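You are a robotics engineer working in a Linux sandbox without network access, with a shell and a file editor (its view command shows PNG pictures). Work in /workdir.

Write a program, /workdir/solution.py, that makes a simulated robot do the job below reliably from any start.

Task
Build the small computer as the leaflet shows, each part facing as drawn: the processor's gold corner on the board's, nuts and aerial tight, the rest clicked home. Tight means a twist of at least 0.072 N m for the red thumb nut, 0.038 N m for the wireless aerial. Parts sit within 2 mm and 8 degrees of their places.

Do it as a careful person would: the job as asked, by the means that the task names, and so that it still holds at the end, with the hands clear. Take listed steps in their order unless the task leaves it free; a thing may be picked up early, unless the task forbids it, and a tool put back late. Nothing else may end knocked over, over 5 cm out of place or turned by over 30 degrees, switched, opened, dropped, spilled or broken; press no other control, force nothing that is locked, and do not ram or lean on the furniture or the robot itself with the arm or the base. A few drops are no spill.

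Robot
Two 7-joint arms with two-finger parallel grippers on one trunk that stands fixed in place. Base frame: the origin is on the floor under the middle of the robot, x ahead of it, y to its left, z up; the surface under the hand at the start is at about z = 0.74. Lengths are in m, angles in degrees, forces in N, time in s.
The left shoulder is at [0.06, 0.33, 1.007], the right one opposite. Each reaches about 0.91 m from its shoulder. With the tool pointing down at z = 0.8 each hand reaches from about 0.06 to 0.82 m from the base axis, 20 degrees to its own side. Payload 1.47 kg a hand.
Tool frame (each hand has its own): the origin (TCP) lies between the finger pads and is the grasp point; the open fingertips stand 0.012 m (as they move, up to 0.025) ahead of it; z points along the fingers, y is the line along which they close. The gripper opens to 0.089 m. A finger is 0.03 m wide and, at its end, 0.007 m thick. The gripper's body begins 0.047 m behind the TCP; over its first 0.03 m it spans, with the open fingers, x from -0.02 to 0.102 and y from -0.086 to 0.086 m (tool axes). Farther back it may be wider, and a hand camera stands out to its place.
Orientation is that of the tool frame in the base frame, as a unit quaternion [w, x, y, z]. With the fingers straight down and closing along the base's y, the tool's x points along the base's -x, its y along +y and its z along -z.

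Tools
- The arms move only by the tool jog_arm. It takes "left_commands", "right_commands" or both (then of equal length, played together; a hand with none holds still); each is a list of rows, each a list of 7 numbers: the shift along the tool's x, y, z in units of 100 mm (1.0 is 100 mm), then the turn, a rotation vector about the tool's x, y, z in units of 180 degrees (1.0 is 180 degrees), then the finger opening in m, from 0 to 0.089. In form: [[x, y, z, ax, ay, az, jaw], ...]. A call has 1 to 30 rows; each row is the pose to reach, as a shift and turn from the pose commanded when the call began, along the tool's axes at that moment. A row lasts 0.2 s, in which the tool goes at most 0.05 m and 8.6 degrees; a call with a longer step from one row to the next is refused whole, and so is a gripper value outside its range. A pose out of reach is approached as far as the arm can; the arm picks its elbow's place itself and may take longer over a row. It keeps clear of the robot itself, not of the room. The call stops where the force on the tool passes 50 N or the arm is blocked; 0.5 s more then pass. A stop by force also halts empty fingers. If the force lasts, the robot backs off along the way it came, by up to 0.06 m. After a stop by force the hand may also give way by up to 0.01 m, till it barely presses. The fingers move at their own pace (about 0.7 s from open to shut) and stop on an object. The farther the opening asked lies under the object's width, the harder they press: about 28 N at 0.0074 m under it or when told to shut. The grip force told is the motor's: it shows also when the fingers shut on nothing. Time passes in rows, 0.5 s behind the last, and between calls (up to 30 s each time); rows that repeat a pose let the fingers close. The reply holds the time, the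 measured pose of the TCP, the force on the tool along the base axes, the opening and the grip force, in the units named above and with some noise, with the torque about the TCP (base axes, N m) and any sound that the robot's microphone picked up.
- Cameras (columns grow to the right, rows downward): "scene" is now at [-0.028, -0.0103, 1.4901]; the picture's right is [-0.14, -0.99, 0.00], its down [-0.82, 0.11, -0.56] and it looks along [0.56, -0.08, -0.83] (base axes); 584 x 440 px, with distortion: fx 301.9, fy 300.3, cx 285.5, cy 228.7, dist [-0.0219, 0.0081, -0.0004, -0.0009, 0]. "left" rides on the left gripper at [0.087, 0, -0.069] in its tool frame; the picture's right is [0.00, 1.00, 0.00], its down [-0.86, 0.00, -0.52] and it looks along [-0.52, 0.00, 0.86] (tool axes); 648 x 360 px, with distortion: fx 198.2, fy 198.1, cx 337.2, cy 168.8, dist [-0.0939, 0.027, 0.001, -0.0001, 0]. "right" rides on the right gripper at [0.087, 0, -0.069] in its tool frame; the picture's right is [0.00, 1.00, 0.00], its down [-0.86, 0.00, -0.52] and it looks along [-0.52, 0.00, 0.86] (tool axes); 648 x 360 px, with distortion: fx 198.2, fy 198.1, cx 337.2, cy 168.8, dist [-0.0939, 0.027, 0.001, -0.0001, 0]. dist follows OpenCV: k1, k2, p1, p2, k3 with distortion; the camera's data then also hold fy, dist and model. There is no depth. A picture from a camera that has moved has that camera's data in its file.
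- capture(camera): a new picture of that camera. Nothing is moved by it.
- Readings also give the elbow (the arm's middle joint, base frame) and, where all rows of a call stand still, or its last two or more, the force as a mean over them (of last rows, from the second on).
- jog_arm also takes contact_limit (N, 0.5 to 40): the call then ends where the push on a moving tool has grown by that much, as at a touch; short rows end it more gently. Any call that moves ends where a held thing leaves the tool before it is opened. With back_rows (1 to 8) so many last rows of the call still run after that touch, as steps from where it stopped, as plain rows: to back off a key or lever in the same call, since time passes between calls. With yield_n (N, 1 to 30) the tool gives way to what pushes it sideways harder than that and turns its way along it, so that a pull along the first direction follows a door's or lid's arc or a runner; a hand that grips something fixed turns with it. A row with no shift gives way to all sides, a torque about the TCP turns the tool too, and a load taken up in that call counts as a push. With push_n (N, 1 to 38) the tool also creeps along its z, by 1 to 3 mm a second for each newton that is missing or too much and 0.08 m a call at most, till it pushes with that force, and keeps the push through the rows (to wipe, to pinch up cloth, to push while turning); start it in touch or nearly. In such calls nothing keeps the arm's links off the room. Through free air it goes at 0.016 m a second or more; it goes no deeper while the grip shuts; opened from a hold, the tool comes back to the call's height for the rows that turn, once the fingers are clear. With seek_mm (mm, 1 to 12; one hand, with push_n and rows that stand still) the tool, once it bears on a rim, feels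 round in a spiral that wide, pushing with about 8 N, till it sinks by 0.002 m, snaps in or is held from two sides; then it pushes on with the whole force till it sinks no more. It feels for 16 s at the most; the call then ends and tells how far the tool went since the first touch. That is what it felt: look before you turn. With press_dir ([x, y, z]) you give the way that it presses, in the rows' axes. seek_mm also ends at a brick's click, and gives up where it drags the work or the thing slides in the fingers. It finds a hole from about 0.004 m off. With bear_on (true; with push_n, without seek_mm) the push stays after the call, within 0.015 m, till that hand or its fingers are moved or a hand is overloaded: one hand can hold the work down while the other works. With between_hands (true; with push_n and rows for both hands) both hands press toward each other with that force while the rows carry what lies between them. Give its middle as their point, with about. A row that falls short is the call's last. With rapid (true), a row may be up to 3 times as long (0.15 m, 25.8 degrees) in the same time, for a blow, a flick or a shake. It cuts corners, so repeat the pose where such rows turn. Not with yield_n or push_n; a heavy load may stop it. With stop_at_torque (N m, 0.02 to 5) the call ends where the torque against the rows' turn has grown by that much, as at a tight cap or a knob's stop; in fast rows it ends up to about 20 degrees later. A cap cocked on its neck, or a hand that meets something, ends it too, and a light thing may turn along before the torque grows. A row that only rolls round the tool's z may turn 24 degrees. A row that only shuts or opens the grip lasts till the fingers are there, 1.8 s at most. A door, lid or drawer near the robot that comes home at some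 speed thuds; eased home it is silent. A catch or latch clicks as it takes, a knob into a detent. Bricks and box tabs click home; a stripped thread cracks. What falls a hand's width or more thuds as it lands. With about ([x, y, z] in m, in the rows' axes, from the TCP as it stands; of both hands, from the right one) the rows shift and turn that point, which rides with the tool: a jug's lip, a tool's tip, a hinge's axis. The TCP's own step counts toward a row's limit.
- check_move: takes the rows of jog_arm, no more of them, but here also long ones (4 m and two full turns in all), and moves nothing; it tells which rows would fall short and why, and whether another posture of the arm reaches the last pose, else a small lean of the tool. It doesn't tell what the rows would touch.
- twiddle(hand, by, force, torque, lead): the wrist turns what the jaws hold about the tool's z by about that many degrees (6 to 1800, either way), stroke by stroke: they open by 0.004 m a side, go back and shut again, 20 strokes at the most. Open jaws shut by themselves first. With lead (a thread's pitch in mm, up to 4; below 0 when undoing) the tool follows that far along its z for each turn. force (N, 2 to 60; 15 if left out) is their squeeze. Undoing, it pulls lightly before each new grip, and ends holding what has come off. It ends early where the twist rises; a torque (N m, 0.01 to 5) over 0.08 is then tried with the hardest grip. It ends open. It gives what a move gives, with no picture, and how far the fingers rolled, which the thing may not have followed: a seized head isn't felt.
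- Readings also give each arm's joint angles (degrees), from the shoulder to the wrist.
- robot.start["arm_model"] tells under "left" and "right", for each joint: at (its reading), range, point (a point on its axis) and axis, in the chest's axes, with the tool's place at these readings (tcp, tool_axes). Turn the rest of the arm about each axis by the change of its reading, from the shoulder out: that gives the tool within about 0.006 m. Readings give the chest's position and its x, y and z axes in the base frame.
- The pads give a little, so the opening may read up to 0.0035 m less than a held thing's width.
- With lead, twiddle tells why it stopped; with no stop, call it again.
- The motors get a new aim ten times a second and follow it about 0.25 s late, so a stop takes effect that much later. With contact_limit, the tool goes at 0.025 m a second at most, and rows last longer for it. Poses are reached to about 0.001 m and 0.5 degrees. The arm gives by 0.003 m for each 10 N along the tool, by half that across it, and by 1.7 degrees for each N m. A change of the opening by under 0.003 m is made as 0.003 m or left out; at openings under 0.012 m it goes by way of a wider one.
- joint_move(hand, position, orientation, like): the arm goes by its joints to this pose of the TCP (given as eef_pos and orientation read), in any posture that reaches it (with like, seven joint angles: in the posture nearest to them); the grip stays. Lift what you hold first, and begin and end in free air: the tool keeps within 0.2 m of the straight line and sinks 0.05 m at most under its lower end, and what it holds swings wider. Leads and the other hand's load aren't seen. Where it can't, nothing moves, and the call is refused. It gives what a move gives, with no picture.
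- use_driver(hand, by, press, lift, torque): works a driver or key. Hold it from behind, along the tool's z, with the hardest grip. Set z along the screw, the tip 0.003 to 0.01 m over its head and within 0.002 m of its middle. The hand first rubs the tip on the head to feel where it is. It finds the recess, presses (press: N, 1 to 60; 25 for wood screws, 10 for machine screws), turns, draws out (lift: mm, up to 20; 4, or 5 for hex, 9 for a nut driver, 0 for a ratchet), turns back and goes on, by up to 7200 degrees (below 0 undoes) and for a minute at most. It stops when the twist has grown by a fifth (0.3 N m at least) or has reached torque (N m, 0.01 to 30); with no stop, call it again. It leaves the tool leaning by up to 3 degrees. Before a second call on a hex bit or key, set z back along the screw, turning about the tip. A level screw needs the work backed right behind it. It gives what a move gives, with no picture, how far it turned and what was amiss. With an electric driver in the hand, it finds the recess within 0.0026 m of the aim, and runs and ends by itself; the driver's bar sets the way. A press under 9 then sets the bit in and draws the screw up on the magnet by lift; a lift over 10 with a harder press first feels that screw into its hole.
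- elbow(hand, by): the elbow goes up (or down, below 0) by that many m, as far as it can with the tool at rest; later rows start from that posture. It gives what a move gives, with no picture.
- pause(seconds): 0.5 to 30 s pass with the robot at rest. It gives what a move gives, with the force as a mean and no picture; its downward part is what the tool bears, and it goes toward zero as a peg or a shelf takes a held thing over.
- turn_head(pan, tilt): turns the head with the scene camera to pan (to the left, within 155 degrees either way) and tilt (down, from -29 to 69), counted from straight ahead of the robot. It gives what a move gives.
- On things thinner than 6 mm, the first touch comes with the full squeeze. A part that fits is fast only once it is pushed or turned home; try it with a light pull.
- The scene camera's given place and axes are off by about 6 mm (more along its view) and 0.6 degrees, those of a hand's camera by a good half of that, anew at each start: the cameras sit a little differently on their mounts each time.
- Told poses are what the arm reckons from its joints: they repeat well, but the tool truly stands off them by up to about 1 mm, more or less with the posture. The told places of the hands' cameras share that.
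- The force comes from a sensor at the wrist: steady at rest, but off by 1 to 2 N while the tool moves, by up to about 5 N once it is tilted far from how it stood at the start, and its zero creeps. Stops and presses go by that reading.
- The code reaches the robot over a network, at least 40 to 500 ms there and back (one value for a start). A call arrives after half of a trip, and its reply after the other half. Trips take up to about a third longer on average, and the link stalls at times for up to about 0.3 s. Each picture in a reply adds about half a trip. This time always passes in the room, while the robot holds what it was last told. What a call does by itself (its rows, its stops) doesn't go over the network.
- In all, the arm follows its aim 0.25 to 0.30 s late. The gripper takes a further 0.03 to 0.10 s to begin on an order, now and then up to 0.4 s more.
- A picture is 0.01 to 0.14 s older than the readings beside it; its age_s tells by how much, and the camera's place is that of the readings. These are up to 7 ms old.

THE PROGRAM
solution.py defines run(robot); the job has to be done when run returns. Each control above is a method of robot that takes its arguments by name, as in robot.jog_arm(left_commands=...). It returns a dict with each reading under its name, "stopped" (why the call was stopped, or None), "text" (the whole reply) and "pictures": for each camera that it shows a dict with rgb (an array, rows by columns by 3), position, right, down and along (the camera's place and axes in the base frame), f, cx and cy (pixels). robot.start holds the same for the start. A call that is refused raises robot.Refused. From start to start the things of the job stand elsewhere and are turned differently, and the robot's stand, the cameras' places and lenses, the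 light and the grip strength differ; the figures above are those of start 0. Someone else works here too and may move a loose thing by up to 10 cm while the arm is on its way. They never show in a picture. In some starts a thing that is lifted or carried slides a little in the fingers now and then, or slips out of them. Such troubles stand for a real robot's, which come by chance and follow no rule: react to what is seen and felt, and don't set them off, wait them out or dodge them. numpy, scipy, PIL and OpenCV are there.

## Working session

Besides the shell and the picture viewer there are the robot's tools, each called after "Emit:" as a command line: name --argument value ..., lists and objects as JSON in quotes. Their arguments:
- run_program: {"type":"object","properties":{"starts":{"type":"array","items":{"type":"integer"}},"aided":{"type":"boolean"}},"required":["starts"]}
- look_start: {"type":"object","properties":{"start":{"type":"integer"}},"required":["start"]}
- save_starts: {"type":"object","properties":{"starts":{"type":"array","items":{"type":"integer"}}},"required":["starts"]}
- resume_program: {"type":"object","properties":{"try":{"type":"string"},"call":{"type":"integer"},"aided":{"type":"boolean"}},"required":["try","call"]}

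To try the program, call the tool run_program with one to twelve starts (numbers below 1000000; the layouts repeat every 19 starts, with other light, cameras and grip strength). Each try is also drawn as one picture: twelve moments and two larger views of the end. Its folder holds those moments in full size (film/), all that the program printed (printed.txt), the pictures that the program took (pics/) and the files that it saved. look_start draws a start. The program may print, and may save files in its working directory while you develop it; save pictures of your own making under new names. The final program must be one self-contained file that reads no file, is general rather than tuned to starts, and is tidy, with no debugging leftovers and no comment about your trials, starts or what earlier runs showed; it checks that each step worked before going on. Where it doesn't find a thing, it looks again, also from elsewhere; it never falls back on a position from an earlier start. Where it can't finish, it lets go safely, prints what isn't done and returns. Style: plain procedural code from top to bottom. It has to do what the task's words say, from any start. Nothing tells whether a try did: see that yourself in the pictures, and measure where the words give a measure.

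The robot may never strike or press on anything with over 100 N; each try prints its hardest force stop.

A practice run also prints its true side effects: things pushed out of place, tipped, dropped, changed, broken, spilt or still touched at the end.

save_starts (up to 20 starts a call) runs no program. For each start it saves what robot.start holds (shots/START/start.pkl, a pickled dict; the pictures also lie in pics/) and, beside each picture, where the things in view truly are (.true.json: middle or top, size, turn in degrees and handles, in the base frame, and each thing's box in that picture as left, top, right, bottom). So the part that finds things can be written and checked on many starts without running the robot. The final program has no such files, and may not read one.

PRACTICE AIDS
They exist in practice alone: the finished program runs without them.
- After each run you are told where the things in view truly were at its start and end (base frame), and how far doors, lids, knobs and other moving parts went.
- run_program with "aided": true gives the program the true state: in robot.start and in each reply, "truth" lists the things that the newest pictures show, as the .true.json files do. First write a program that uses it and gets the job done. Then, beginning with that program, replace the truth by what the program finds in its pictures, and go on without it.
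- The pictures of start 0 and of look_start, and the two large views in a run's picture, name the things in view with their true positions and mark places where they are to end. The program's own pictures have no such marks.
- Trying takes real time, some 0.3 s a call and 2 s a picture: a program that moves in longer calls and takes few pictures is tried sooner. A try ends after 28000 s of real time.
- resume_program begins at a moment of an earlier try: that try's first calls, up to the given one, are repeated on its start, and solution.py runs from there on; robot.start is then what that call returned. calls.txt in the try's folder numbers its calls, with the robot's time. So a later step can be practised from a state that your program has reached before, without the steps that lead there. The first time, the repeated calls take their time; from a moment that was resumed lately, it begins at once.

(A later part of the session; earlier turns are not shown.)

```bash
cd /workdir && cat src/g_pick.py
```

```text
# ---------------------------------------------------------------- choosing grips

# A grip holds the tool's pose in the part's frame, the width of the part there and how shaky the hold is.
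# Costs have no unit: 1 is a slight awkwardness, and HOPELESS is not worth a try.
HOPELESS = 80
FINGER_ROOMS = (5.0, 2.2)


def fitting_grips(kind):
    """The grips with which a part is fitted."""
    return [{"tool": pointing(tips, yaw + flip) @ shift(slide, 0, -tip_depth(width)), "width": width,
             "shaky": shaky + abs(slide) / 3, "fits": True}
            for tips, yaws, width, shaky in GRIPS[kind] for yaw in yaws for flip in (0, 180)
            for slide in ((0, -9, 9) if kind == "spacer" else (0,))]


def pinch_lines(kind, pose):
    """The places where a part can be pinched along a nearly level line, as upright tool poses with the widths."""
    level = np.degrees(np.arctan2(pose[2, 1], pose[2, 0]))
    for (point, axis, width), flip in itertools.product(PINCHES[kind], (1, -1)):
        for spin in level + np.arange(0, 180, 30) if kind in ROUND and axis < 2 else [0]:
            across = flip * (pose @ turn(z=spin))[:3, axis]
            if abs(across[2]) < (0.3 if kind in ROUND else 0.72):
                upright, sideways = shift(*apply(pose, point)), unit(np.cross([0, 0, 1], across))
                upright[:3, :3] = np.c_[sideways, across, np.cross(sideways, across)]
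                yield upright, width


def pinching_grips(kind, pose, others):
    """Other grips for a part as it lies, each as deep as what is under the part allows."""
    for (upright, width), lean, slide in itertools.product(pinch_lines(kind, pose), (0, -12, 12, -25, 25, -40, 40), (0, -9, 9, -12, 12)):
        fingers = gripper_shape(width + 2)
        for depth in (7, 5.5, 4.3, 3, 1.7):
            tool = upright @ turn(y=lean) @ shift(slide, 0, depth - tip_depth(width))
            if bottom_of(fingers, tool) > TABLE + depth / 5 - 0.2 and clearance(fingers, tool, [(SHAPES[kind], pose), *others]) > 0.3:
                shaky = (abs(slide) / 8) ** 3 + 9 / depth
                yield {"tool": inverse(pose) @ tool, "width": width, "shaky": shaky, "fits": False}
                break


def reach_cost(hand, tool):
    """How awkward a tool pose is for the arm."""
    stretch, roll = arm_at(hand, tool)
    return (abs(roll) / 100 + max(abs(roll) - 145, 0) + (180 - tilt(tool)) / 15 + max(stretch - 490, 150 - stretch, 0) / 25
            + max(stretch - 630, 125 - stretch, 0) / 2)


@functools.lru_cache(maxsize=64)
def open_hand(width, room):
    """All that a hand takes up while it shuts on a width from some room on either side."""
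    return gripper_shape(min(width + 2 * room, WIDE_OPEN)) + gripper_shape(width)[2::5] + CAMERA_AND_WRIST


def crowding(tool, width, others):
    """How awkwardly close the open hand comes to the table and other things, and the best room for its fingers."""
    costs = []
    for room in FINGER_ROOMS:
        shape = open_hand(width, room)
        gaps = [clearance(shape, tool, [thing]) for thing in others]
        cost = sum(max(12 - gap, 0) / 3 + 5 * max(1.5 - gap, 0) + 15 * max(-gap, 0) for gap in gaps)
        costs.append((cost + 20 * max(TABLE - bottom_of(shape, tool), 0) + FINGER_ROOMS[0] - room, room))
        if min(gaps, default=9) > 1.5:
            break
    return min(costs)


def cheapest(options, rest):
    """Among (cost, option) pairs, the cheapest as completed by a slow function that adds the rest of the cost."""
    best = (HOPELESS, None)
    for cost, option in sorted(options, key=first):
        if cost < best[0]:
            more, completed = rest(option, best[0] - cost)
            best = min(best, (cost + more, completed), key=first)
    return best


def seat_turns(name):
    return range(0, 360, 20) if kind_of(name) in ROUND else (0, 180) if name == "heat sink" else (0,)


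def fitting_costs(job, name, seat, grip):
    """For each hand, how awkward it is to fit the part with this grip."""
    seated = job["poses"]["frame"] @ seat
    tools = [seated @ turn(z=yaw) @ grip["tool"] for yaw in seat_turns(name)]
    tight = 0 if kind_of(name) in ROUND else crowding(shift(z=5) @ tools[0], grip["width"] - 3, things_round(job, name, seated))[0]
    return [min(tight, 25) + min(reach_cost(hand, tool) for tool in tools) for hand in job["hands"]]


def setting_down(name, grip):
    """How little is gained by setting a part down from this grip, and the tool's lean with which it's done best."""
    kind, options = kind_of(name), []
    for lean in range(-70, 71, 5):
        tool = DOWN @ turn(y=lean)
        part = tool @ inverse(grip["tool"])
        fall = max(bottom_of(SHAPES[kind], part) - bottom_of(open_hand(grip["width"], 4), tool) + 0.5, 0)
        askew = abs(wrap(tilt(part), 180 if kind == "spacer" else 360))
        options.append((abs(lean) / 15 + 3 * fall + (8 + askew / 8 + 10 * (askew > 25) if kind in STURDY else 35), lean))
    return min(options)


def meeting_pose(giver, held, taken, place):
    """The pose of a part that changes hands, in which each tool leans in from its own side."""
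    left = unit(giver["side"] * (taken[:3, 2] - held[:3, 2]) + 1e-6)
    up = square_to(-held[:3, 2] - taken[:3, 2] - 0.05 * held[:3, 0], left)
    pose = shift(*place)
    pose[:3, :3] = np.cross(left, up), left, up
    return pose @ shift(*-(held + taken)[:3, 3] / 2)


def handing_over(job, giver, grip, takings, limit):
    """How awkward it is to pass a part from a grip to the best of the other hand's (cost, grip) pairs, and that grip."""
    def reach(taken):
        meeting = meeting_pose(giver, grip["tool"], taken["tool"], (430, 0, TABLE + 150))
        return reach_cost(giver, meeting @ grip["tool"]) + reach_cost(other_hand(job, giver), meeting @ taken["tool"])

    def tightness(taken, _):
        high = shift(z=2 * TABLE)
        return crowding(high @ taken["tool"], taken["width"], [(open_hand(grip["width"], 4), high @ grip["tool"])])[0], taken
    options = [(cost + taken["shaky"] + reach(taken), taken) for cost, taken in takings]
    return cheapest([option for option in options if option[0] < limit], tightness)


def plan_pick(job, name, seat):
    """The best way to take a part, if there is one: the hand, its grip and opening, and what comes next."""
    kind, pose = kind_of(name), job["poses"][name]
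    others, fittings = things_round(job, name, pose, 220), fitting_grips(kind)
    costs = np.array([fitting_costs(job, name, seat, grip) for grip in fittings]).T

    def options(grips, costs):
        for hand, hand_costs in zip(job["hands"], costs):
            for grip, cost in zip(grips, hand_costs):
                tool = pose @ grip["tool"]
                failures = sum(np.exp(-length(to_six(inverse(tool) @ tried)) / 12) for by, tried in job["failed"] if by == hand["name"])
                way = length(to_six(inverse(hand["pose"]) @ tool)) / 400
                yield cost + grip["shaky"] + reach_cost(hand, tool) + 15 * failures + way, {"hand": hand, "grip": grip}

    def rest(plan, limit):
        hand, grip = plan["hand"], plan["grip"]
        cost, room = crowding(pose @ grip["tool"], grip["width"], others)
        more, next_grip = 0, None
        if not grip["fits"] and cost < limit:
            more = setting_down(name, grip)[0]
            if kind not in ("spacer", "nut"):
                takings = zip(costs[int(hand is job["hands"][0])], fittings)
                more, next_grip = min((more, None), handing_over(job, hand, grip, takings, min(more, limit - cost + 8)), key=first)
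            more -= 8
        return cost + more, dict(plan, opening=grip["width"] + 2 * room, next_grip=next_grip)
    best = cheapest(options(fittings, costs), rest)
    if best[0] > 14 + costs.min():
        grips = list(pinching_grips(kind, pose, things_round(job, name, pose, 20)))
        best = min(best, cheapest(options(grips, np.full((2, len(grips)), 8 + costs.min())), rest), key=first)
    if best[1]: log("plan", name, best[1]["hand"]["name"], "cost %.1f" % best[0], best[1]["grip"]["width"], best[1]["opening"], wrist_angles(best[1]["hand"], pose @ best[1]["grip"]["tool"]), best[1]["grip"]["tool"][:3, 3], "fits" if best[1]["grip"]["fits"] else "handover" if best[1]["next_grip"] else "set down")  # DEV
    return best[1]


# ---------------------------------------------------------------- picking up and putting down


def turn_fan_as_drawn(job, view):
    """Notes which of its four sides the fan turns where, by its seven blades."""
    angles = np.radians(np.arange(0, 360, 3))
    ring = np.vstack([np.c_[radius * np.cos(angles), radius * np.sin(angles), 0 * angles + 11] for radius in (14, 17)])
    colour = sample(view["image"], pixels_of(view, apply(job["poses"]["fan"], ring))[None])[0]
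    phase = np.degrees(np.angle((colour[:, 2] - colour[:, 0]) @ np.exp(7j * np.tile(angles, 2)))) / 7
    yaw = min((0, 90, 180, 270), key=lambda yaw: abs(wrap(phase - yaw - 1.3, 360 / 7)))
    log("fan phase", phase, yaw, wrap(phase - yaw - 1.3, 360 / 7))  # DEV
    job["poses"]["fan"] = job["poses"]["fan"] @ turn(z=yaw)


def hover_over(job, name, grip):
    """The tool pose short of a grip from which the camera sees the part before the fingers."""
    depth = tip_depth(grip["width"]) - bottom_of(shape_of(name), inverse(grip["tool"]))
    return job["poses"][name] @ grip["tool"] @ shift(z=-depth - 22)


def close_on(job, hand, name, grip):
    """Moves from the hover onto the part and shuts the fingers, or else draws back. Tells whether they hold it."""
    goal, hover, opening = job["poses"][name] @ grip["tool"], hover_over(job, name, grip), hand["opening"]
    move(hand, hover @ shift(z=12), goal, step=5, rest=1, contact_limit=5)
    miss = to_six(inverse(hand["pose"]) @ goal)
    if length(miss) < 2.5:
        set_opening(hand, grip["width"] - 12)
        log("closed", name, hand["width"], grip["width"], miss, hand["force"])  # DEV
        if max(grip["width"] - 4, 0.9) < hand["width"] < grip["width"] + 2:
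            hand.update(holds=name, load=from_six(miss * [1, 0, 1, 0, 1, 0]) @ inverse(grip["tool"]), held_width=hand["width"])
            job["rides on"].pop(name, None)
            return True
        set_opening(hand, max(opening, hand["width"] + 4))
    log("MISSED", name, miss)  # DEV
    job["failed"].append((hand["name"], goal))
    move(hand, hand["aim"] @ shift(z=-length((hover - hand["aim"])[:3, 3])), step=10)
    return False


def look_before_taking(job, hand, name):
    """Corrects a part's pose by a view from the hover. Tells whether the part is there."""
    view = take_view(hand)
    if name in job["rides on"]:
        return fit_group(job, "holder", [view])
    seen = fit_loose(job, name, [view], 6)
    if seen and name == "fan" and tilt(job["poses"][name]) < 30:
        turn_fan_as_drawn(job, view)
    return seen


def take_hold(job, name, seat):
    """Goes to a part whose place is noted, looks at it closely and grips it. Gives the plan by which it did, if any."""
    for _ in range(8):
        plan, before = plan_pick(job, name, seat), job["poses"][name]
        if not plan:
            break
        hand, hover, goal = plan["hand"], hover_over(job, name, plan["grip"]), before @ plan["grip"]["tool"]
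        make_ready(job, hand)
        if not reaches(hand, *crossing(job, hand, hover, plan["opening"]), hover, goal):
            job["failed"] += [(hand["name"], goal @ turn(z=roll)) for roll in range(0, 360, 15)]
            continue
        travel(job, hand, hover, plan["opening"])
        if not look_before_taking(job, hand, name) and name != job["just found"]:
            if name in job["rides on"] and find_group_again(job, "holder"):
                job["just found"] = name
                continue
            break
        change = to_six(inverse(goal) @ job["poses"][name] @ plan["grip"]["tool"])
        if length(change[:3]) < 4 and length(change[3:]) < 10:
            if close_on(job, hand, name, plan["grip"]):
                return plan
            break
    forget(job, name)
    return None


def lift(job, hand):
    """Raises the held part. Tells whether it came along."""
    move(hand, shift(z=30) @ hand["aim"], step=10)
    return still_holds(job, hand)


def let_go(job, hand, rise):
    """Opens the fingers and draws back."""
    relax(hand)
    hand["holds"] = None
    set_opening(hand, hand["held_width"] + 8)
    move(hand, hand["aim"] @ shift(z=-rise), step=15, rest=1)


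def put_down(job, hand):
    """Sets the held part down on a clear part of the table, as upright as the grip allows."""
    name, table = hand["holds"], job["table"]
    shape, others = shape_of(name), things_but(job, name)
    _, lean = setting_down(name, {"tool": inverse(hand["load"]), "width": hand["held_width"]})
    options = []
    for yaw in range(0, 360, 30):
        tool = pointing([0, 0, 0], yaw) @ turn(y=lean)
        tool = shift(*-middle_of(shape, tool @ hand["load"])[:2], -bottom_of(shape, tool @ hand["load"])) @ tool
        for place in lattice(30, 240, 540, 0) + [480, 0, TABLE]:
            goal = shift(*place) @ tool
            to_edge = (table["limits"] - corners_of(shape[:1], goal @ hand["load"]) @ table["normals"].T)[:, :4].min()
            reach = reach_cost(hand, goal) + reach_cost(hand, pointing(place, easiest_yaw(hand, place)))
            options.append((reach + max(70 - to_edge, 0) / 4 + length(to_six(inverse(hand["pose"]) @ goal)) / 150, goal))

    def tightness(goal, limit):
        gap = clearance(shape[:1], goal @ hand["load"], others)
        cost = max(45 - gap, 0) / 5 + 3 * max(8 - gap, 0)
        return cost + (crowding(goal, hand["held_width"], others)[0] if cost < limit else 0), goal
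    for _ in range(6):
        cost, goal = cheapest(options, tightness)
        if goal is None or reaches(hand, *crossing(job, hand, goal, 0), goal):
            break
        options = [option for option in options if length(to_six(inverse(goal) @ option[1])) > 70]
    if goal is None:
        goal = shift(z=TABLE - bottom_of(shape, job["poses"][name])) @ hand["pose"]
    log("put down", name, "cost %.1f" % cost, goal[:3, 3], wrist_angles(hand, goal))  # DEV
    travel(job, hand, shift(z=12) @ goal)
    if hand["holds"]:
        move(hand, shift(z=-4) @ goal, step=2, contact_limit=2.5)
    if still_holds(job, hand):
        let_go(job, hand, 45)
        forget(job, name)


def check_load(job, hand, view):
    """Corrects how the held part sits in the fingers, where the view shows that it has slid."""
    name = hand["holds"]
    pads = view["tool"] @ shift(z=tip_depth(hand["width"]) - 8)
    shape = placed(shape_of(name), inverse(pads) @ view["tool"] @ hand["load"])
    large = name == "board" or (name == "graphics card" and hand["width"] > 20)
    leeway = [2, 1, 2, 2, 3, 1] if name == "board" else [1.5, 0.3, 1.5, 0.3, 2, 0.3]
    found, edges = refine(shape, pads, [view], leeway)
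    far = search(shape, [pads @ turn(y=pitch) for pitch in range(-12, 13, 4)], [view], lattice(1, 6, 0, 7) @ pads[:3, :3].T)
    far, far_edges = refine(shape, far, [view], leeway, reach=1.5)
    log("load", name, to_six(inverse(pads) @ found), "edges %.2f" % edges, to_six(inverse(pads) @ far), "edges %.2f" % far_edges, hand["width"])  # DEV
    if far_edges > edges + 0.15:
        found = far
    slip = to_six(inverse(pads) @ found)
    if large or length(slip[:3]) > 1.6 or length(slip[3:]) > 3:
        hand["load"] = inverse(view["tool"]) @ found @ inverse(pads) @ view["tool"] @ hand["load"]
    job["poses"][name] = view["tool"] @ hand["load"]


def take_from(job, giver, taker, grip):
    """Grips the part that the other hand holds out. Tells whether that worked."""
    name = giver["holds"]
    check_load(job, giver, take_view(giver))
    travel(job, taker, hover_over(job, name, grip), grip["width"] + 15)
    if not still_holds(job, giver):
        return False
    view, pose = take_view(taker), job["poses"][name]
    gripper = [solid if k % 5 == 2 else faint(solid) for k, solid in enumerate(gripper_shape(giver["width"]))]
    shape = shape_of(name) + placed(gripper, inverse(giver["load"]))
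    found, edges = refine(shape, search(shape, [pose], [view], lattice(1, 3, 3, 3)), [view], [2, 2, 2, 0.4, 0.4, 0.4])
    log("meeting", to_six(inverse(pose) @ found), edges)  # DEV
    job["poses"][name] = found
    return close_on(job, taker, name, grip)


def change_hands(job, giver, grip):
    """Passes the held part to the other hand over a clear place. Gives that hand if it holds the part."""
    name, taker = giver["holds"], other_hand(job, giver)
    held, taken, others = inverse(giver["load"]), grip["tool"], things_but(job, name)

    def tightness(pose, _):
        room = clearance(shape_of(name), at_height(pose, TABLE), others)
        return (max(80 - room, 0) / 20 + crowding(shift(z=-40) @ pose @ held, giver["held_width"], others)[0]
                + crowding(shift(z=-40) @ pose @ taken, grip["width"], others)[0]), pose
    meetings = [meeting_pose(giver, held, taken, place) for place in lattice(60, 120, 240, 60) + [430, 0, TABLE + 190]]
    _, meeting = cheapest([(reach_cost(giver, pose @ held) + reach_cost(taker, pose @ taken) + (pose[2, 3] - TABLE) / 30, pose)
                           for pose in meetings], tightness)
    if meeting is None or not travel(job, giver, meeting @ held):
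        return None
    if not any(giver["holds"] and take_from(job, giver, taker, grip) for _ in range(2)):
        move(taker, taker["aim"] @ shift(z=-60))
        park(job, taker)
        return None
    let_go(job, giver, 70)
    park(job, giver)
    return taker if still_holds(job, taker) else None
```

```bash
cd /workdir && cat src/h_job.py
```

```text
# ---------------------------------------------------------------- fitting

PROBES = [(1.6, 0), (-1.6, 0), (0, 1.6), (0, -1.6), (3.2, 0), (-3.2, 0), (1.6, 1.6), (1.6, -1.6), (-1.6, 1.6), (-1.6, -1.6)]


def off_seat(job, name, seat):
    """How far a part is from its seat: sideways, upward and in its turn."""
    off = inverse(job["poses"]["frame"] @ seat) @ job["poses"][name]
    yaw = min(abs(wrap(heading(off) - yaw)) for yaw in seat_turns(name)) * (kind_of(name) not in ROUND)
    return length(off[:2, 3]), off[2, 3], max(tilt(off), yaw)


def is_seated(job, name, seat):
    aside, above, turned = off_seat(job, name, seat)
    return aside < 1.8 and abs(above) < 1.5 and turned < (1.2 if name == "board" else 4)


def note_seated(job, name, seat):
    job["poses"][name], job["rides on"][name] = job["poses"]["frame"] @ seat, "frame"


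def bring_over(job, hand, seat, entry):
    """Carries the held part to just over its seat. Gives the tool's pose with the part seated, if it got there."""
    name = hand["holds"]

    def tool_at(yaw):
        return job["poses"]["frame"] @ seat @ turn(z=yaw) @ inverse(hand["load"])

    def cost(yaw):
        tool = tool_at(yaw)
        tight = crowding(shift(z=4) @ tool, hand["held_width"], things_round(job, name, tool))[0]
        if kind_of(name) in TWISTS:
            return tight + reach_cost(hand, tool) + abs(arm_at(hand, tool @ turn(z=100))[1]) / 20
        return tight + reach_cost(hand, tool) - tool[:2, 0] @ (tool - job["poses"]["frame"])[:2, 3] / 100
    yaw = min(seat_turns(name), key=cost)
    travel(job, hand, shift(z=entry + 14) @ tool_at(yaw))
    if not hand["holds"]:
        return None
    view = take_view(hand)
    check_load(job, hand, view)
    job["frame lost"] = not fit_group(job, "frame", [view])
    return None if job["frame lost"] else tool_at(yaw)


def height_over(hand, tool):
    return hand["pose"][2, 3] - tool[2, 3]


def lower_onto(hand, tool, entry):
    """Brings the held part down on its seat from just above, till it bears on something."""
    above = shift(z=entry + 3) @ tool
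    if height_over(hand, above) < 5:
        above = at_height(above, max(hand["aim"][2, 3] + 3, above[2, 3]))
        move(hand, at_height(hand["aim"], above[2, 3]), above, step=4, rest=1)
    else:
        move(hand, above, step=4, rest=1, contact_limit=4)
    if is_gripping(hand):
        move(hand, shift(z=-3) @ tool, step=1.5, contact_limit=3)


def slide_in(hand, tool, rim):
    """Leans lightly on a part that bears on its seat's rim. Tells whether it is past the rim."""
    if height_over(hand, tool) > rim - 2.5:
        push(hand, 4)
    if rim - 2.5 < height_over(hand, tool) < rim - 1.2:
        push(hand, 9)
    log("fed", to_six(inverse(tool) @ hand["pose"]), hand["force"], hand["torque"])  # DEV
    return height_over(hand, tool) < rim - 2.5


def start_thread(hand):
    """Gives the held part half a turn under a light push. Tells whether it then withstands a light pull."""
    start = hand["aim"]
    for _ in range(2):
        play(hand, [hand["aim"] @ turn(z=angle) for angle in range(10, 101, 10)], push_n=3)
    bearing = hand["pose"]
    for rise in (1.5, 3):
        move(hand, shift(z=rise) @ bearing, rest=2)
        log("pulled", to_six(inverse(bearing) @ hand["pose"]), hand["force"])  # DEV
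        if hand["force"][2] > 1.3:
            move(hand, bearing, rest=1)
            return True
    move(hand, at_height(start, bearing[2, 3] + 4))
    return False


def feed_in(job, hand, seat, entry):
    """Enters the held part at its seat: by sight, by sight again, then by feel. Gives the tool's pose when seated."""
    kind, rim, tool, away = kind_of(hand["holds"]), entry, None, 1
    for x, y in [(0, 0), (0, 0), *PROBES]:
        if x == y == 0:
            tool, rim = bring_over(job, hand, seat, entry), entry
        if tool is None:
            break
        lower_onto(hand, tool @ shift(away * x, y), entry)
        if not still_holds(job, hand):
            break
        log("lowered", to_six(inverse(tool) @ hand["pose"]), hand["force"])  # DEV
        if kind == "processor" or (start_thread(hand) if kind in TWISTS else slide_in(hand, tool, rim)):
            return tool
        if x == y == 0:
            rim, away = max(rim, height_over(hand, tool)), -1 if hand["torque"][1] > 0 else 1
        if not still_holds(job, hand):
            break
    return None


def tighten(hand, twist):
    """Screws the held part down till the twist is reached twice running. Tells whether it was."""
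    tight, lowest = 0, hand["pose"][2, 3] - 4
    for _ in range(7):
        reply = hand["robot"].twiddle(hand=hand["name"], by=1800, force=25, torque=twist, lead=0.7)
        note_readings(hand, reply)
        log_move(hand, hand["pose"], "twiddle stop", reply)  # DEV
        hand.update(holds=None, opening=hand["width"])
        tight = tight + 1 if "rose to the torque" in str(reply["stopped"]) else 0
        if tight == 2:
            break
        if hand["pose"][2, 3] < lowest - 1:
            move(hand, at_height(hand["aim"], lowest))
    return tight == 2


def push_home(hand, tool, clicks):
    """Pushes harder and harder till there have been more clicks or the fingers slide. Tells whether it clicked."""
    for force in (12, 24, 38):
        if hand["clicks"] == clicks and height_over(hand, tool) > -2.5 - force / 12:
            push(hand, force)
    return hand["clicks"] > clicks


def press_home(job, hand, name):
    """Presses a part in its seat with the fingertips. Tells whether it clicked or went all the way."""
    opening, clicks = max(hand["held_width"] - 13, 0), hand["clicks"]
    top = apply(job["poses"][name], TOPS[kind_of(name)])
    tool = pointing(top, wrist_angles(hand, hand["aim"])[0]) @ shift(0, 0 if opening else 3.7, -tip_depth(opening))
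    move(hand, at_height(hand["aim"], tool[2, 3] + 20), shift(z=20) @ tool, step=10)
    set_opening(hand, opening)
    move(hand, shift(z=-2) @ tool, step=3, contact_limit=3)
    log("touched", to_six(inverse(tool) @ hand["pose"]), hand["force"], hand["torque"])  # DEV
    home = push_home(hand, tool, clicks) or abs(height_over(hand, tool)) < 0.8
    log("pressed", home, to_six(inverse(tool) @ hand["pose"]), hand["force"])  # DEV
    relax(hand)
    move(hand, shift(z=30) @ hand["aim"], step=10)
    return home


def seen_in_seat(job, hand, name, seat):
    """Tells whether a view shows the part that was just let go in its seat, or nearly there if it's to be pressed."""
    note_seated(job, name, seat)
    view = take_view(hand)
    fit_group(job, "frame", [view])
    kind, pose = kind_of(name), job["poses"][name]
    others = things_round(job, name, pose)
    job["poses"][name], edges = refine(SHAPES[kind], pose, [view], [1, 1, 1, 2, 2, 0.01 if kind in ROUND else 2], others)
    colours = likeness(SHAPES[kind], job["poses"][name], [view], others)
    log("seated", name, to_six(inverse(pose) @ job["poses"][name]), "edges %.2f colours %.2f" % (edges, colours))  # DEV
    seen = edges + colours > 0.8 if kind in TOPS else edges + colours > 1.25 and is_seated(job, name, seat)
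    note_seated(job, name, seat)
    return seen


def fit_part(job, hand, seat, tool):
    """Sends a part that has entered its seat home and lets go of it. Tells whether it is home."""
    name, kind = hand["holds"], kind_of(hand["holds"])
    clicked = kind in TOPS and push_home(hand, tool, hand["clicks before"])
    tight = kind not in TWISTS or tighten(hand, TWISTS[kind])
    log("home", clicked, tight, to_six(inverse(tool) @ hand["pose"]), hand["force"])  # DEV
    let_go(job, hand, 45)
    seen = seen_in_seat(job, hand, name, seat)
    if clicked or (seen and (press_home(job, hand, name) if kind in TOPS else tight)):
        return True
    job["tight"][name] = kind in TWISTS and tight
    forget(job, name)
    return False


# ---------------------------------------------------------------- the job


def lies_under_board(job, name):
    return clearance(shape_of(name), shift(z=20) @ job["poses"][name], [(SHAPES["board"], job["poses"]["board"])]) < -1


def set_board_aside(job):
    """Takes the board off its stand, to get at what lies under its rim."""
    job["board aside"] = True
    plan = take_hold(job, "board", BOARD_SEAT)
    if plan and lift(job, plan["hand"]):
        put_down(job, plan["hand"])
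    look_again(job, "board")


def find_part(job, name):
    """Makes sure that the places of the frame and of a part are noted and the part is free. Tells whether they are."""
    if job["frame lost"]:
        job["frame lost"] = not find_group_again(job, "frame")
    job["just found"] = name if name not in job["poses"] and look_again(job, name) else None
    if kind_of(name) == "spacer" and not job["board aside"] and (name not in job["poses"] or lies_under_board(job, name)):
        set_board_aside(job)
        return find_part(job, name)
    return name in job["poses"] and not job["frame lost"]


def try_to_fit(job, name, seat, entry):
    """One try at a step, from taking the part to checking it in its seat. Tells whether it is home."""
    kind = kind_of(name)
    if kind not in TOPS and job["tight"].get(name, kind not in TWISTS) | (kind not in TWISTS) and is_seated(job, name, seat):
        note_seated(job, name, seat)
        return True
    plan = take_hold(job, name, seat)
    if not plan:
        return False
    hand, (aside, above, turned) = plan["hand"], off_seat(job, name, seat)
    if kind in TWISTS and plan["grip"]["fits"] and aside < 2 and above < entry + 1 and turned < 8:
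        return fit_part(job, hand, seat, shift(z=-above) @ hand["pose"])
    if not lift(job, hand):
        return False
    if not plan["grip"]["fits"]:
        hand = plan["next_grip"] and change_hands(job, hand, plan["next_grip"])
        if not hand or name == "fan":
            return False
    hand["clicks before"] = hand["clicks"]
    tool = feed_in(job, hand, seat, entry)
    return tool is not None and fit_part(job, hand, seat, tool)


def do_step(job, kind, seat, entry):
    """Fits the next part of a kind. Tells whether it is home."""
    name = next(name for name in PARTS if kind_of(name) == kind and job["rides on"].get(name) != "frame")
    job["failed"], searches = [], 0
    for _ in range(9):
        if not find_part(job, name):
            searches += 1
        elif try_to_fit(job, name, seat, entry):
            return True
        for hand in job["hands"]:
            if still_holds(job, hand):
                put_down(job, hand)
        if searches == 2:
            break
    return False


def run(robot):
    job = {"hands": [new_hand(robot, "left"), new_hand(robot, "right")], "poses": {}, "rides on": {}, "last seen": {},
           "tight": {}, "frame lost": False, "board aside": False, "chance": np.random.default_rng(0)}
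    job = resumed(job, robot)  # DEV
    steps = list(STEPS)
    if job["poses"] or any(take_stock(job, offset) for offset in (0, 25, -20)):  # DEV
    #FINAL if any(take_stock(job, offset) for offset in (0, 25, -20)):
        while steps and (skip_step(job, len(STEPS) - len(steps), steps[0][0]) or do_step(job, *steps[0])):  # DEV
        #FINAL while steps and do_step(job, *steps[0]):
            steps.pop(0)
    for hand in job["hands"]:
        park(job, hand)
    print("Not done: " + ", ".join(kind for kind, _, _ in steps) if steps else "The computer is built.")
```

```bash
cd /workdir && cat dev/ed.py dev/lg.sh dev/show.py dev/sf.py dev/tr.py dev/m2.py; ls runs | tail -20; ls runs/021_start0 | head -20
```

```text
def sub(f,a,b):
    f='/workdir/src/'+f if '/' not in f else f
    s=open(f).read(); assert s.count(a)==1,(f,s.count(a),a); open(f,'w').write(s.replace(a,b))
#!/bin/bash
# lg.sh RUN [from-call] [to-call]: the log without plain moves (ALL=1: with)
awk -v f=${2:-0} -v t=${3:-99999} -v all=${ALL:-0} '{c=substr($2,2)+0} c>=f && c<=t && (all || !/ view / && (!/  mv/ || (/stop|heard/ && !/contact_limit.: 3.*as much as/)))' /workdir/runs/$1/log.txt | sed -e "s/the force on the tool changed by as much as was asked/contact/; s/^ *[0-9.]* //; s/  */ /g; s/\[ /[/g; s/ \]/]/g; s/'//g; s/edges /e/; s/colours /c/; s/\(\.[0-9]\)[0-9]\+\([] ]\)/\1\2/g" | cut -c1-${W:-230}
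import sys
from sf import *
# show.py RUN scale x0 x1 y0 y1 cols n n n ...: raw crops (turned upright)
run=sys.argv[1]; s=float(sys.argv[2]); x0,x1,y0,y1,cols=map(int,sys.argv[3:8]); ims=[]
for n in sys.argv[8:]:
    r,n=n.split(':') if ':' in n else (run,n)
    v=V(glob.glob(f'/workdir/runs/{r}*/snap_{int(n):03d}*')[0])
    im=(255*np.clip(v['image']/255,0,1)**0.7).astype(np.uint8)[::-1,::-1][y0:y1,x0:x1]
    im=cv2.resize(im,None,fx=s,fy=s,interpolation=cv2.INTER_CUBIC); cv2.putText(im,n,(4,16),0,0.6,(255,255,0),1); ims.append(im)
save('a',grid(ims,cols))
import re,glob,pickle,time
import os; os.environ['OPENBLAS_NUM_THREADS']='1'
for f in sorted(glob.glob('/workdir/src/*.py')): exec(compile(open(f).read(),f,'exec'))
from g import load,save,grid
np.set_printoptions(suppress=True,linewidth=160,precision=2)
MR=np.eye(4); MR[:3,:3]=np.array([[0,1,0],[-0.8556,0,-0.5176],[-0.5176,0,0.8556]]).T
MOUNTS={'right':shift(86.9,-0.6,-69.08)@MR,'left':shift(86.4,-1.0,-69.1)@MR}
def V(p,c=None,gains=None):
    d=load(p); h=d['cam']
    if h=='scene': return None
    told=shift(*(1000*np.array(d["position"]))); told[:3,:3]=Rotation.from_matrix(np.c_[d["right"],d["down"],d["along"]]).as_matrix()
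    cam=d['camera'] if c is None else {'gains':np.ones(3) if gains is None else gains,'error':from_six(c),'mount':MOUNTS[h]}
    return dict(make_view({'picture':d,'told':told,'opening':1000*d['read'][h+'_width']},cam),d=d)
def corrected(v,c): return dict(v,pose=v['told']@from_six(c))
def draw(view,items,s=4,pad=12,maxw=900,others=()):
    L=[match_edges(view,sh,T,1.0,[o for j,o in enumerate(items) if j!=i]+list(others)) for i,(sh,T) in enumerate(items)]
    P=np.vstack([l['pixels'] for l in L])
    if not len(P): return np.zeros((10,10,3),np.uint8)
    lo=np.maximum(P.min(0)-pad,0).astype(int); hi=(P.max(0)+pad).astype(int)
    im=(255*(view['image'][lo[1]:hi[1],lo[0]:hi[0]]/255)**0.6).astype(np.uint8); s=min(s,maxw/max(im.shape[:2]))
    im=cv2.resize(im,None,fx=s,fy=s,interpolation=cv2.INTER_CUBIC)
    for l in L:
        for p,t,o in zip(l['pixels'],l['trust'],l['offset']):
            q=((p-lo+0.5)*s-0.5).round().astype(int); im[max(q[1]-1,0):q[1]+1,max(q[0]-1,0):q[0]+1]=(0,255,0) if t>0.3 and abs(o)<0.8 else (255,0,255)
    return im[::-1,::-1].copy()
def shapefit(objs,views,corr0,free_corr=True,sig=1.0,its=(2,1.5,1,1,1),vs=(0.4,0.4,0.4,0.1,0.1,0.1),name='a',cols=3,maxw=620,show=None):
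    """objs: list of (text, pose, leeway); text has {name=value} or {name} fields"""
    par={}
    for t,_,_ in objs:
        for n,v in re.findall(r'\{(\w+)=([-\d.]+)\}',t): par[n]=float(v)
    names=list(par); p0=np.array([par[n] for n in names]); codes=[compile(re.sub(r'\{(\w+)(=[-\d.]+)?\}',r'P_\1',t),'m','eval') for t,_,_ in objs]
    def build(p): 
        g=dict(globals(),**{'P_'+n:v for n,v in zip(names,p)}); return [eval(c,g) for c in codes]
    ed=lambda sh:np.vstack([s['edges'] for s in sh if s['outlined']])
    n=len(names); no=len(objs); nv=len(views)
    x=np.r_[np.zeros(n+6*no),corr0 if free_corr else np.zeros(9),np.zeros(6*nv)]; ic=n+6*no
    lee=np.r_[[sig]*n,np.concatenate([o[2] for o in objs]),[4,4,4,.4,.4,.4,1,1,1] if free_corr else [1e-3]*9,list(vs)*nv]
    def getview(x,k):
        v=corrected(views[k],x[ic:ic+9]) if free_corr else dict(views[k]); D=v['tool']@from_six(x[ic+9+6*k:ic+15+6*k])@inverse(v['tool']); v['pose']=D@v['pose']; v['tool']=D@v['tool']; return v
    for reach in its:
        shapes=build(p0+x[:n]); E0=[ed(s) for s in shapes]; dE=[[ed(s) for s in build(p0+x[:n]+0.01*e)] for e in np.eye(n)]
        poses=[o[1]@from_six(x[n+6*i:n+6*i+6]) for i,o in enumerate(objs)]
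        R=[];J=[];W=[]
        for k in range(nv):
            v=getview(x,k)
            for i in range(no):
                l=match_edges(v,shapes[i],poses[i],reach,[(shapes[j],poses[j]) for j in range(no) if j!=i])
                if not len(l['points']): continue
                def f(x,E=None):
                    v=getview(x,k); ll=l if E is None else dict(l,points=E[l['edge'],0]+l['along'][:,None]*(E[l['edge'],1]-E[l['edge'],0]))
                    return misses(ll,v['lens'],inverse(v['pose'])@objs[i][1]@from_six(x[n+6*i:n+6*i+6]))
                r=f(x); j=np.zeros((len(r),len(x)),np.float32)
                for a in range(n):
                    if np.abs(dE[a][i]-E0[i]).max()>0: j[:,a]=(f(x,dE[a][i])-r)/0.01
                for a in [*range(n+6*i,n+6*i+6),*range(ic,ic+9),*range(ic+9+6*k,ic+15+6*k)]:
                    y=x.copy(); y[a]+=0.01; j[:,a]=(f(y)-r)/0.01
                R.append(r);J.append(j);W.append(l['weight']*l['trust'])
        R=np.concatenate(R);J=np.vstack(J).astype(float);W=np.concatenate(W); d=np.zeros(len(x))
        for _ in range(4):
            w=W/(1+((R+J@d)/(0.4*reach))**2); H=(J.T*w)@J+np.diag(1/lee**2); d=-np.linalg.solve(H,(J.T*w)@R+x/lee**2)
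        x=x+d
    sd=np.sqrt(np.diag(np.linalg.inv(H)))
    print('median miss',np.median(abs(R+J@d)[W>0.5]).round(3),len(R))
    print(' '.join(f'{a}={b:.2f}({c:.1f})' for a,b,c in zip(names,p0+x[:n],sd)))
    poses=[o[1]@from_six(x[n+6*i:n+6*i+6]) for i,o in enumerate(objs)]; shapes=build(p0+x[:n])
    for i,T in enumerate(poses): print('pose',to_six(T),x[n+6*i:n+6*i+6])
    if free_corr: print('corr',x[ic:ic+9],sd[ic:ic+9])
    print('view sd',x[ic+9:].reshape(-1,6).std(0))
    save(name,grid([draw(getview(x,k),list(zip(shapes,poses)),6,maxw=maxw) for k in (show or range(nv))],cols))
    return x[ic:ic+9],poses
X3=np.array([0.05,2.4,-3.88,0.25,0.24,-0.04,0.24,-0.73,-0.06])
def AB(c=X3): return [V(p,c) for p in sorted(glob.glob('/workdir/runs/005_start3/snap*'))],[V(p,c) for p in sorted(glob.glob('/workdir/runs/007_start3/snap*'))]
import sys,glob,pickle,numpy as np
# tr.py RUN n… : believed poses against the truth in snaps
np.set_printoptions(suppress=True,precision=1,linewidth=200)
sys.path.insert(0,'/workdir')
src=''.join(open(f).read() for f in sorted(glob.glob('/workdir/src/[ab]*.py'))); exec(src)
N={'frame':'frame','board':'mainboard','processor':'processor','spacer':'spacer','nut':'nut','memory':'memory','heat sink':'sink','fan':'fan','power module':'power','graphics card':'graphics','drive':'drive','aerial':'aerial'}
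def cmp(d,name):
    k=name.rstrip(' 1234'); p=d['poses'][name]; c=corners_of(SHAPES[k]); m=apply(p,(c.min(0)+c.max(0))/2)
    ts=[t for t in d['truth'] or [] if N[k] in t['name']]
    if not ts: return name+': -'
    t=min(ts,key=lambda t:np.linalg.norm(1000*np.array(t['centre'])-m))
    return '%s: true %s d %s yaw %s (%.0f) tilt %s'%(name,1000*np.array(t['centre']),1000*np.array(t['centre'])-m,t['yaw'],heading(p),t.get('tilt'))
if __name__=='__main__':
    names=[a for a in sys.argv[2:] if not a.isdigit()]
    for n in [a for a in sys.argv[2:] if a.isdigit()]:
        d=pickle.load(open(glob.glob('/workdir/runs/%s/snap_%03d_*'%(sys.argv[1],int(n)))[0],'rb'))
        print(n,d['cam'],d['pose'][:3,3],'w',d['read'][d['cam']+'_width'],*[cmp(d,x) for x in (names or [x for x in (d['holds'],'frame') if x]) if x in d['poses']],sep=' | ')
from sf import *
import sf,sys,itertools,re
LAST=[]
sf.log=lambda *a:LAST.append(a)
def desc(name,p): return min(LAST[-9*len(ALL):],key=lambda a:length(a[1]-middle_of(shape_of(name),p)))[2].split(' ',2)[2].replace('0.','.')+(str(ALL) if len(ALL)>1 else '')
def table_of(R):
    vs=[V(f) for f in sorted(glob.glob(R+'snap_*'))[:8]]; cam={}
    for f in sorted(glob.glob(R+'snap_*'))[::-1]:
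        d=load(f); cam.setdefault(d['cam'],d['camera'])
        if len(cam)==2: break
    return table_in(new_chart([make_view(v,cam[v['d']['cam']]) for v in vs],6))
def locate(name,vs,poses,tab,place,span):
    others=[(shape_of(n),p) for n,p in poses.items()]
    known=[tab]+[dict(s,material='any') if n=='leaflet' else s for n,p in poses.items() for s in placed(shape_of(n),p)]
    rng=np.random.default_rng(0); vs=[with_evidence(v,known) for v in vs]; mid=shift(*-middle_of(shape_of(name)))
    res=[]
    for sp in (0.25*span,0.5*span,span):
        res.append(hunt(placed(shape_of(name),mid),vs,rng.uniform([-sp,-sp,0],[sp,sp,100],(100000,3))+[*place[:2],TABLE],others,rng))
        if res[-1][0]>2.2: break
    m,p=max(res,key=first); ALL[:]=[round(float(r[0]),1) for r in res]; return p@mid,m,others
ALL=[]
for r in sys.argv[1].split(','):
    R=f'/workdir/runs/022_start{r}/'; tab=table_of(R); fs=sorted(glob.glob(R+'snap_*')); ped=load(fs[19])['poses']['processor']
    print(r,tab['corners'][:4,:2].round().tolist())
    truth={}; name=None
    for l in open(R+'log.txt'):
        if 'DROPPED' in l: name=l.split('DROPPED ')[1].split(' [')[0]
        if 'TRUE {' in l: truth[name]=eval(l.split('TRUE ')[1])
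    cache=f'/tmp/found{r}.pkl'; found=pickle.load(open(cache,'rb')) if os.path.exists(cache) else {}; order=[]; ims=[]; out=[]
    for k,g in itertools.groupby(fs,lambda f:f.split('snap_')[1][4:-4]):
        if not k.startswith(('wide','close')): continue
        mode,name=k.split('_',1); name=name.replace('_',' '); order.append(name); tr=truth.get(name)
        if len(sys.argv)>2 and not re.search(sys.argv[2],k) or (mode=='wide' and tr and len(sys.argv)<3): continue
        vs=[V(f) for f in g]; poses={**vs[0]['d']['poses'],'pedestal':ped,**{n:p for n,p in found.items() if n in order and n!=name}}
        p,s,others=locate(name,vs,poses,tab,vs[0]['tool'][:3,3],200 if mode=='wide' else 100); e=desc(name,p)
        if len(sys.argv)>3: [print(*a) for a in LAST[-9:]]
        if s>1.1: found[name]=p
        q,neg,_=locate(name,vs,{**poses,name:p},tab,vs[0]['tool'][:3,3],90); ne=desc(name,q)
        out.append('%s %s %.2f(%s) neg %.1f '%(mode[0],name[:5],s,e if s<2.3 else '',neg)+(('err %.1f t%.0f/%d'%(length(middle_of(shape_of(name),p)-1000*np.array(tr['centre'])),tilt(p),tr['tilt'])) if tr else 't%.0f'%tilt(p)))
        im=draw(vs[1],[(shape_of(name),p)],s=6,maxw=200,others=others); cv2.putText(im,name[:7],(2,12),0,0.45,(255,255,0)); ims.append(im)
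    print('; '.join(out),flush=True); pickle.dump(found,open(cache,'wb')); save('f'+r,grid(ims,7))
016_start3
017_start3
018_start3
019_start3
020_start3
021_start0
021_start1
021_start2
021_start4
021_start5
021_start6
021_start7
021_start8
022_start10
022_start11
022_start12
022_start13
022_start14
022_start9
023_start1
calls.txt
film
film.png
log.txt
mark_111.pkl
mark_132.pkl
mark_161.pkl
mark_204.pkl
mark_233.pkl
mark_248.pkl
mark_267.pkl
mark_291.pkl
mark_311.pkl
mark_331.pkl
mark_360.pkl
mark_380.pkl
mark_399.pkl
mark_40.pkl
mark_56.pkl
mark_70.pkl
```

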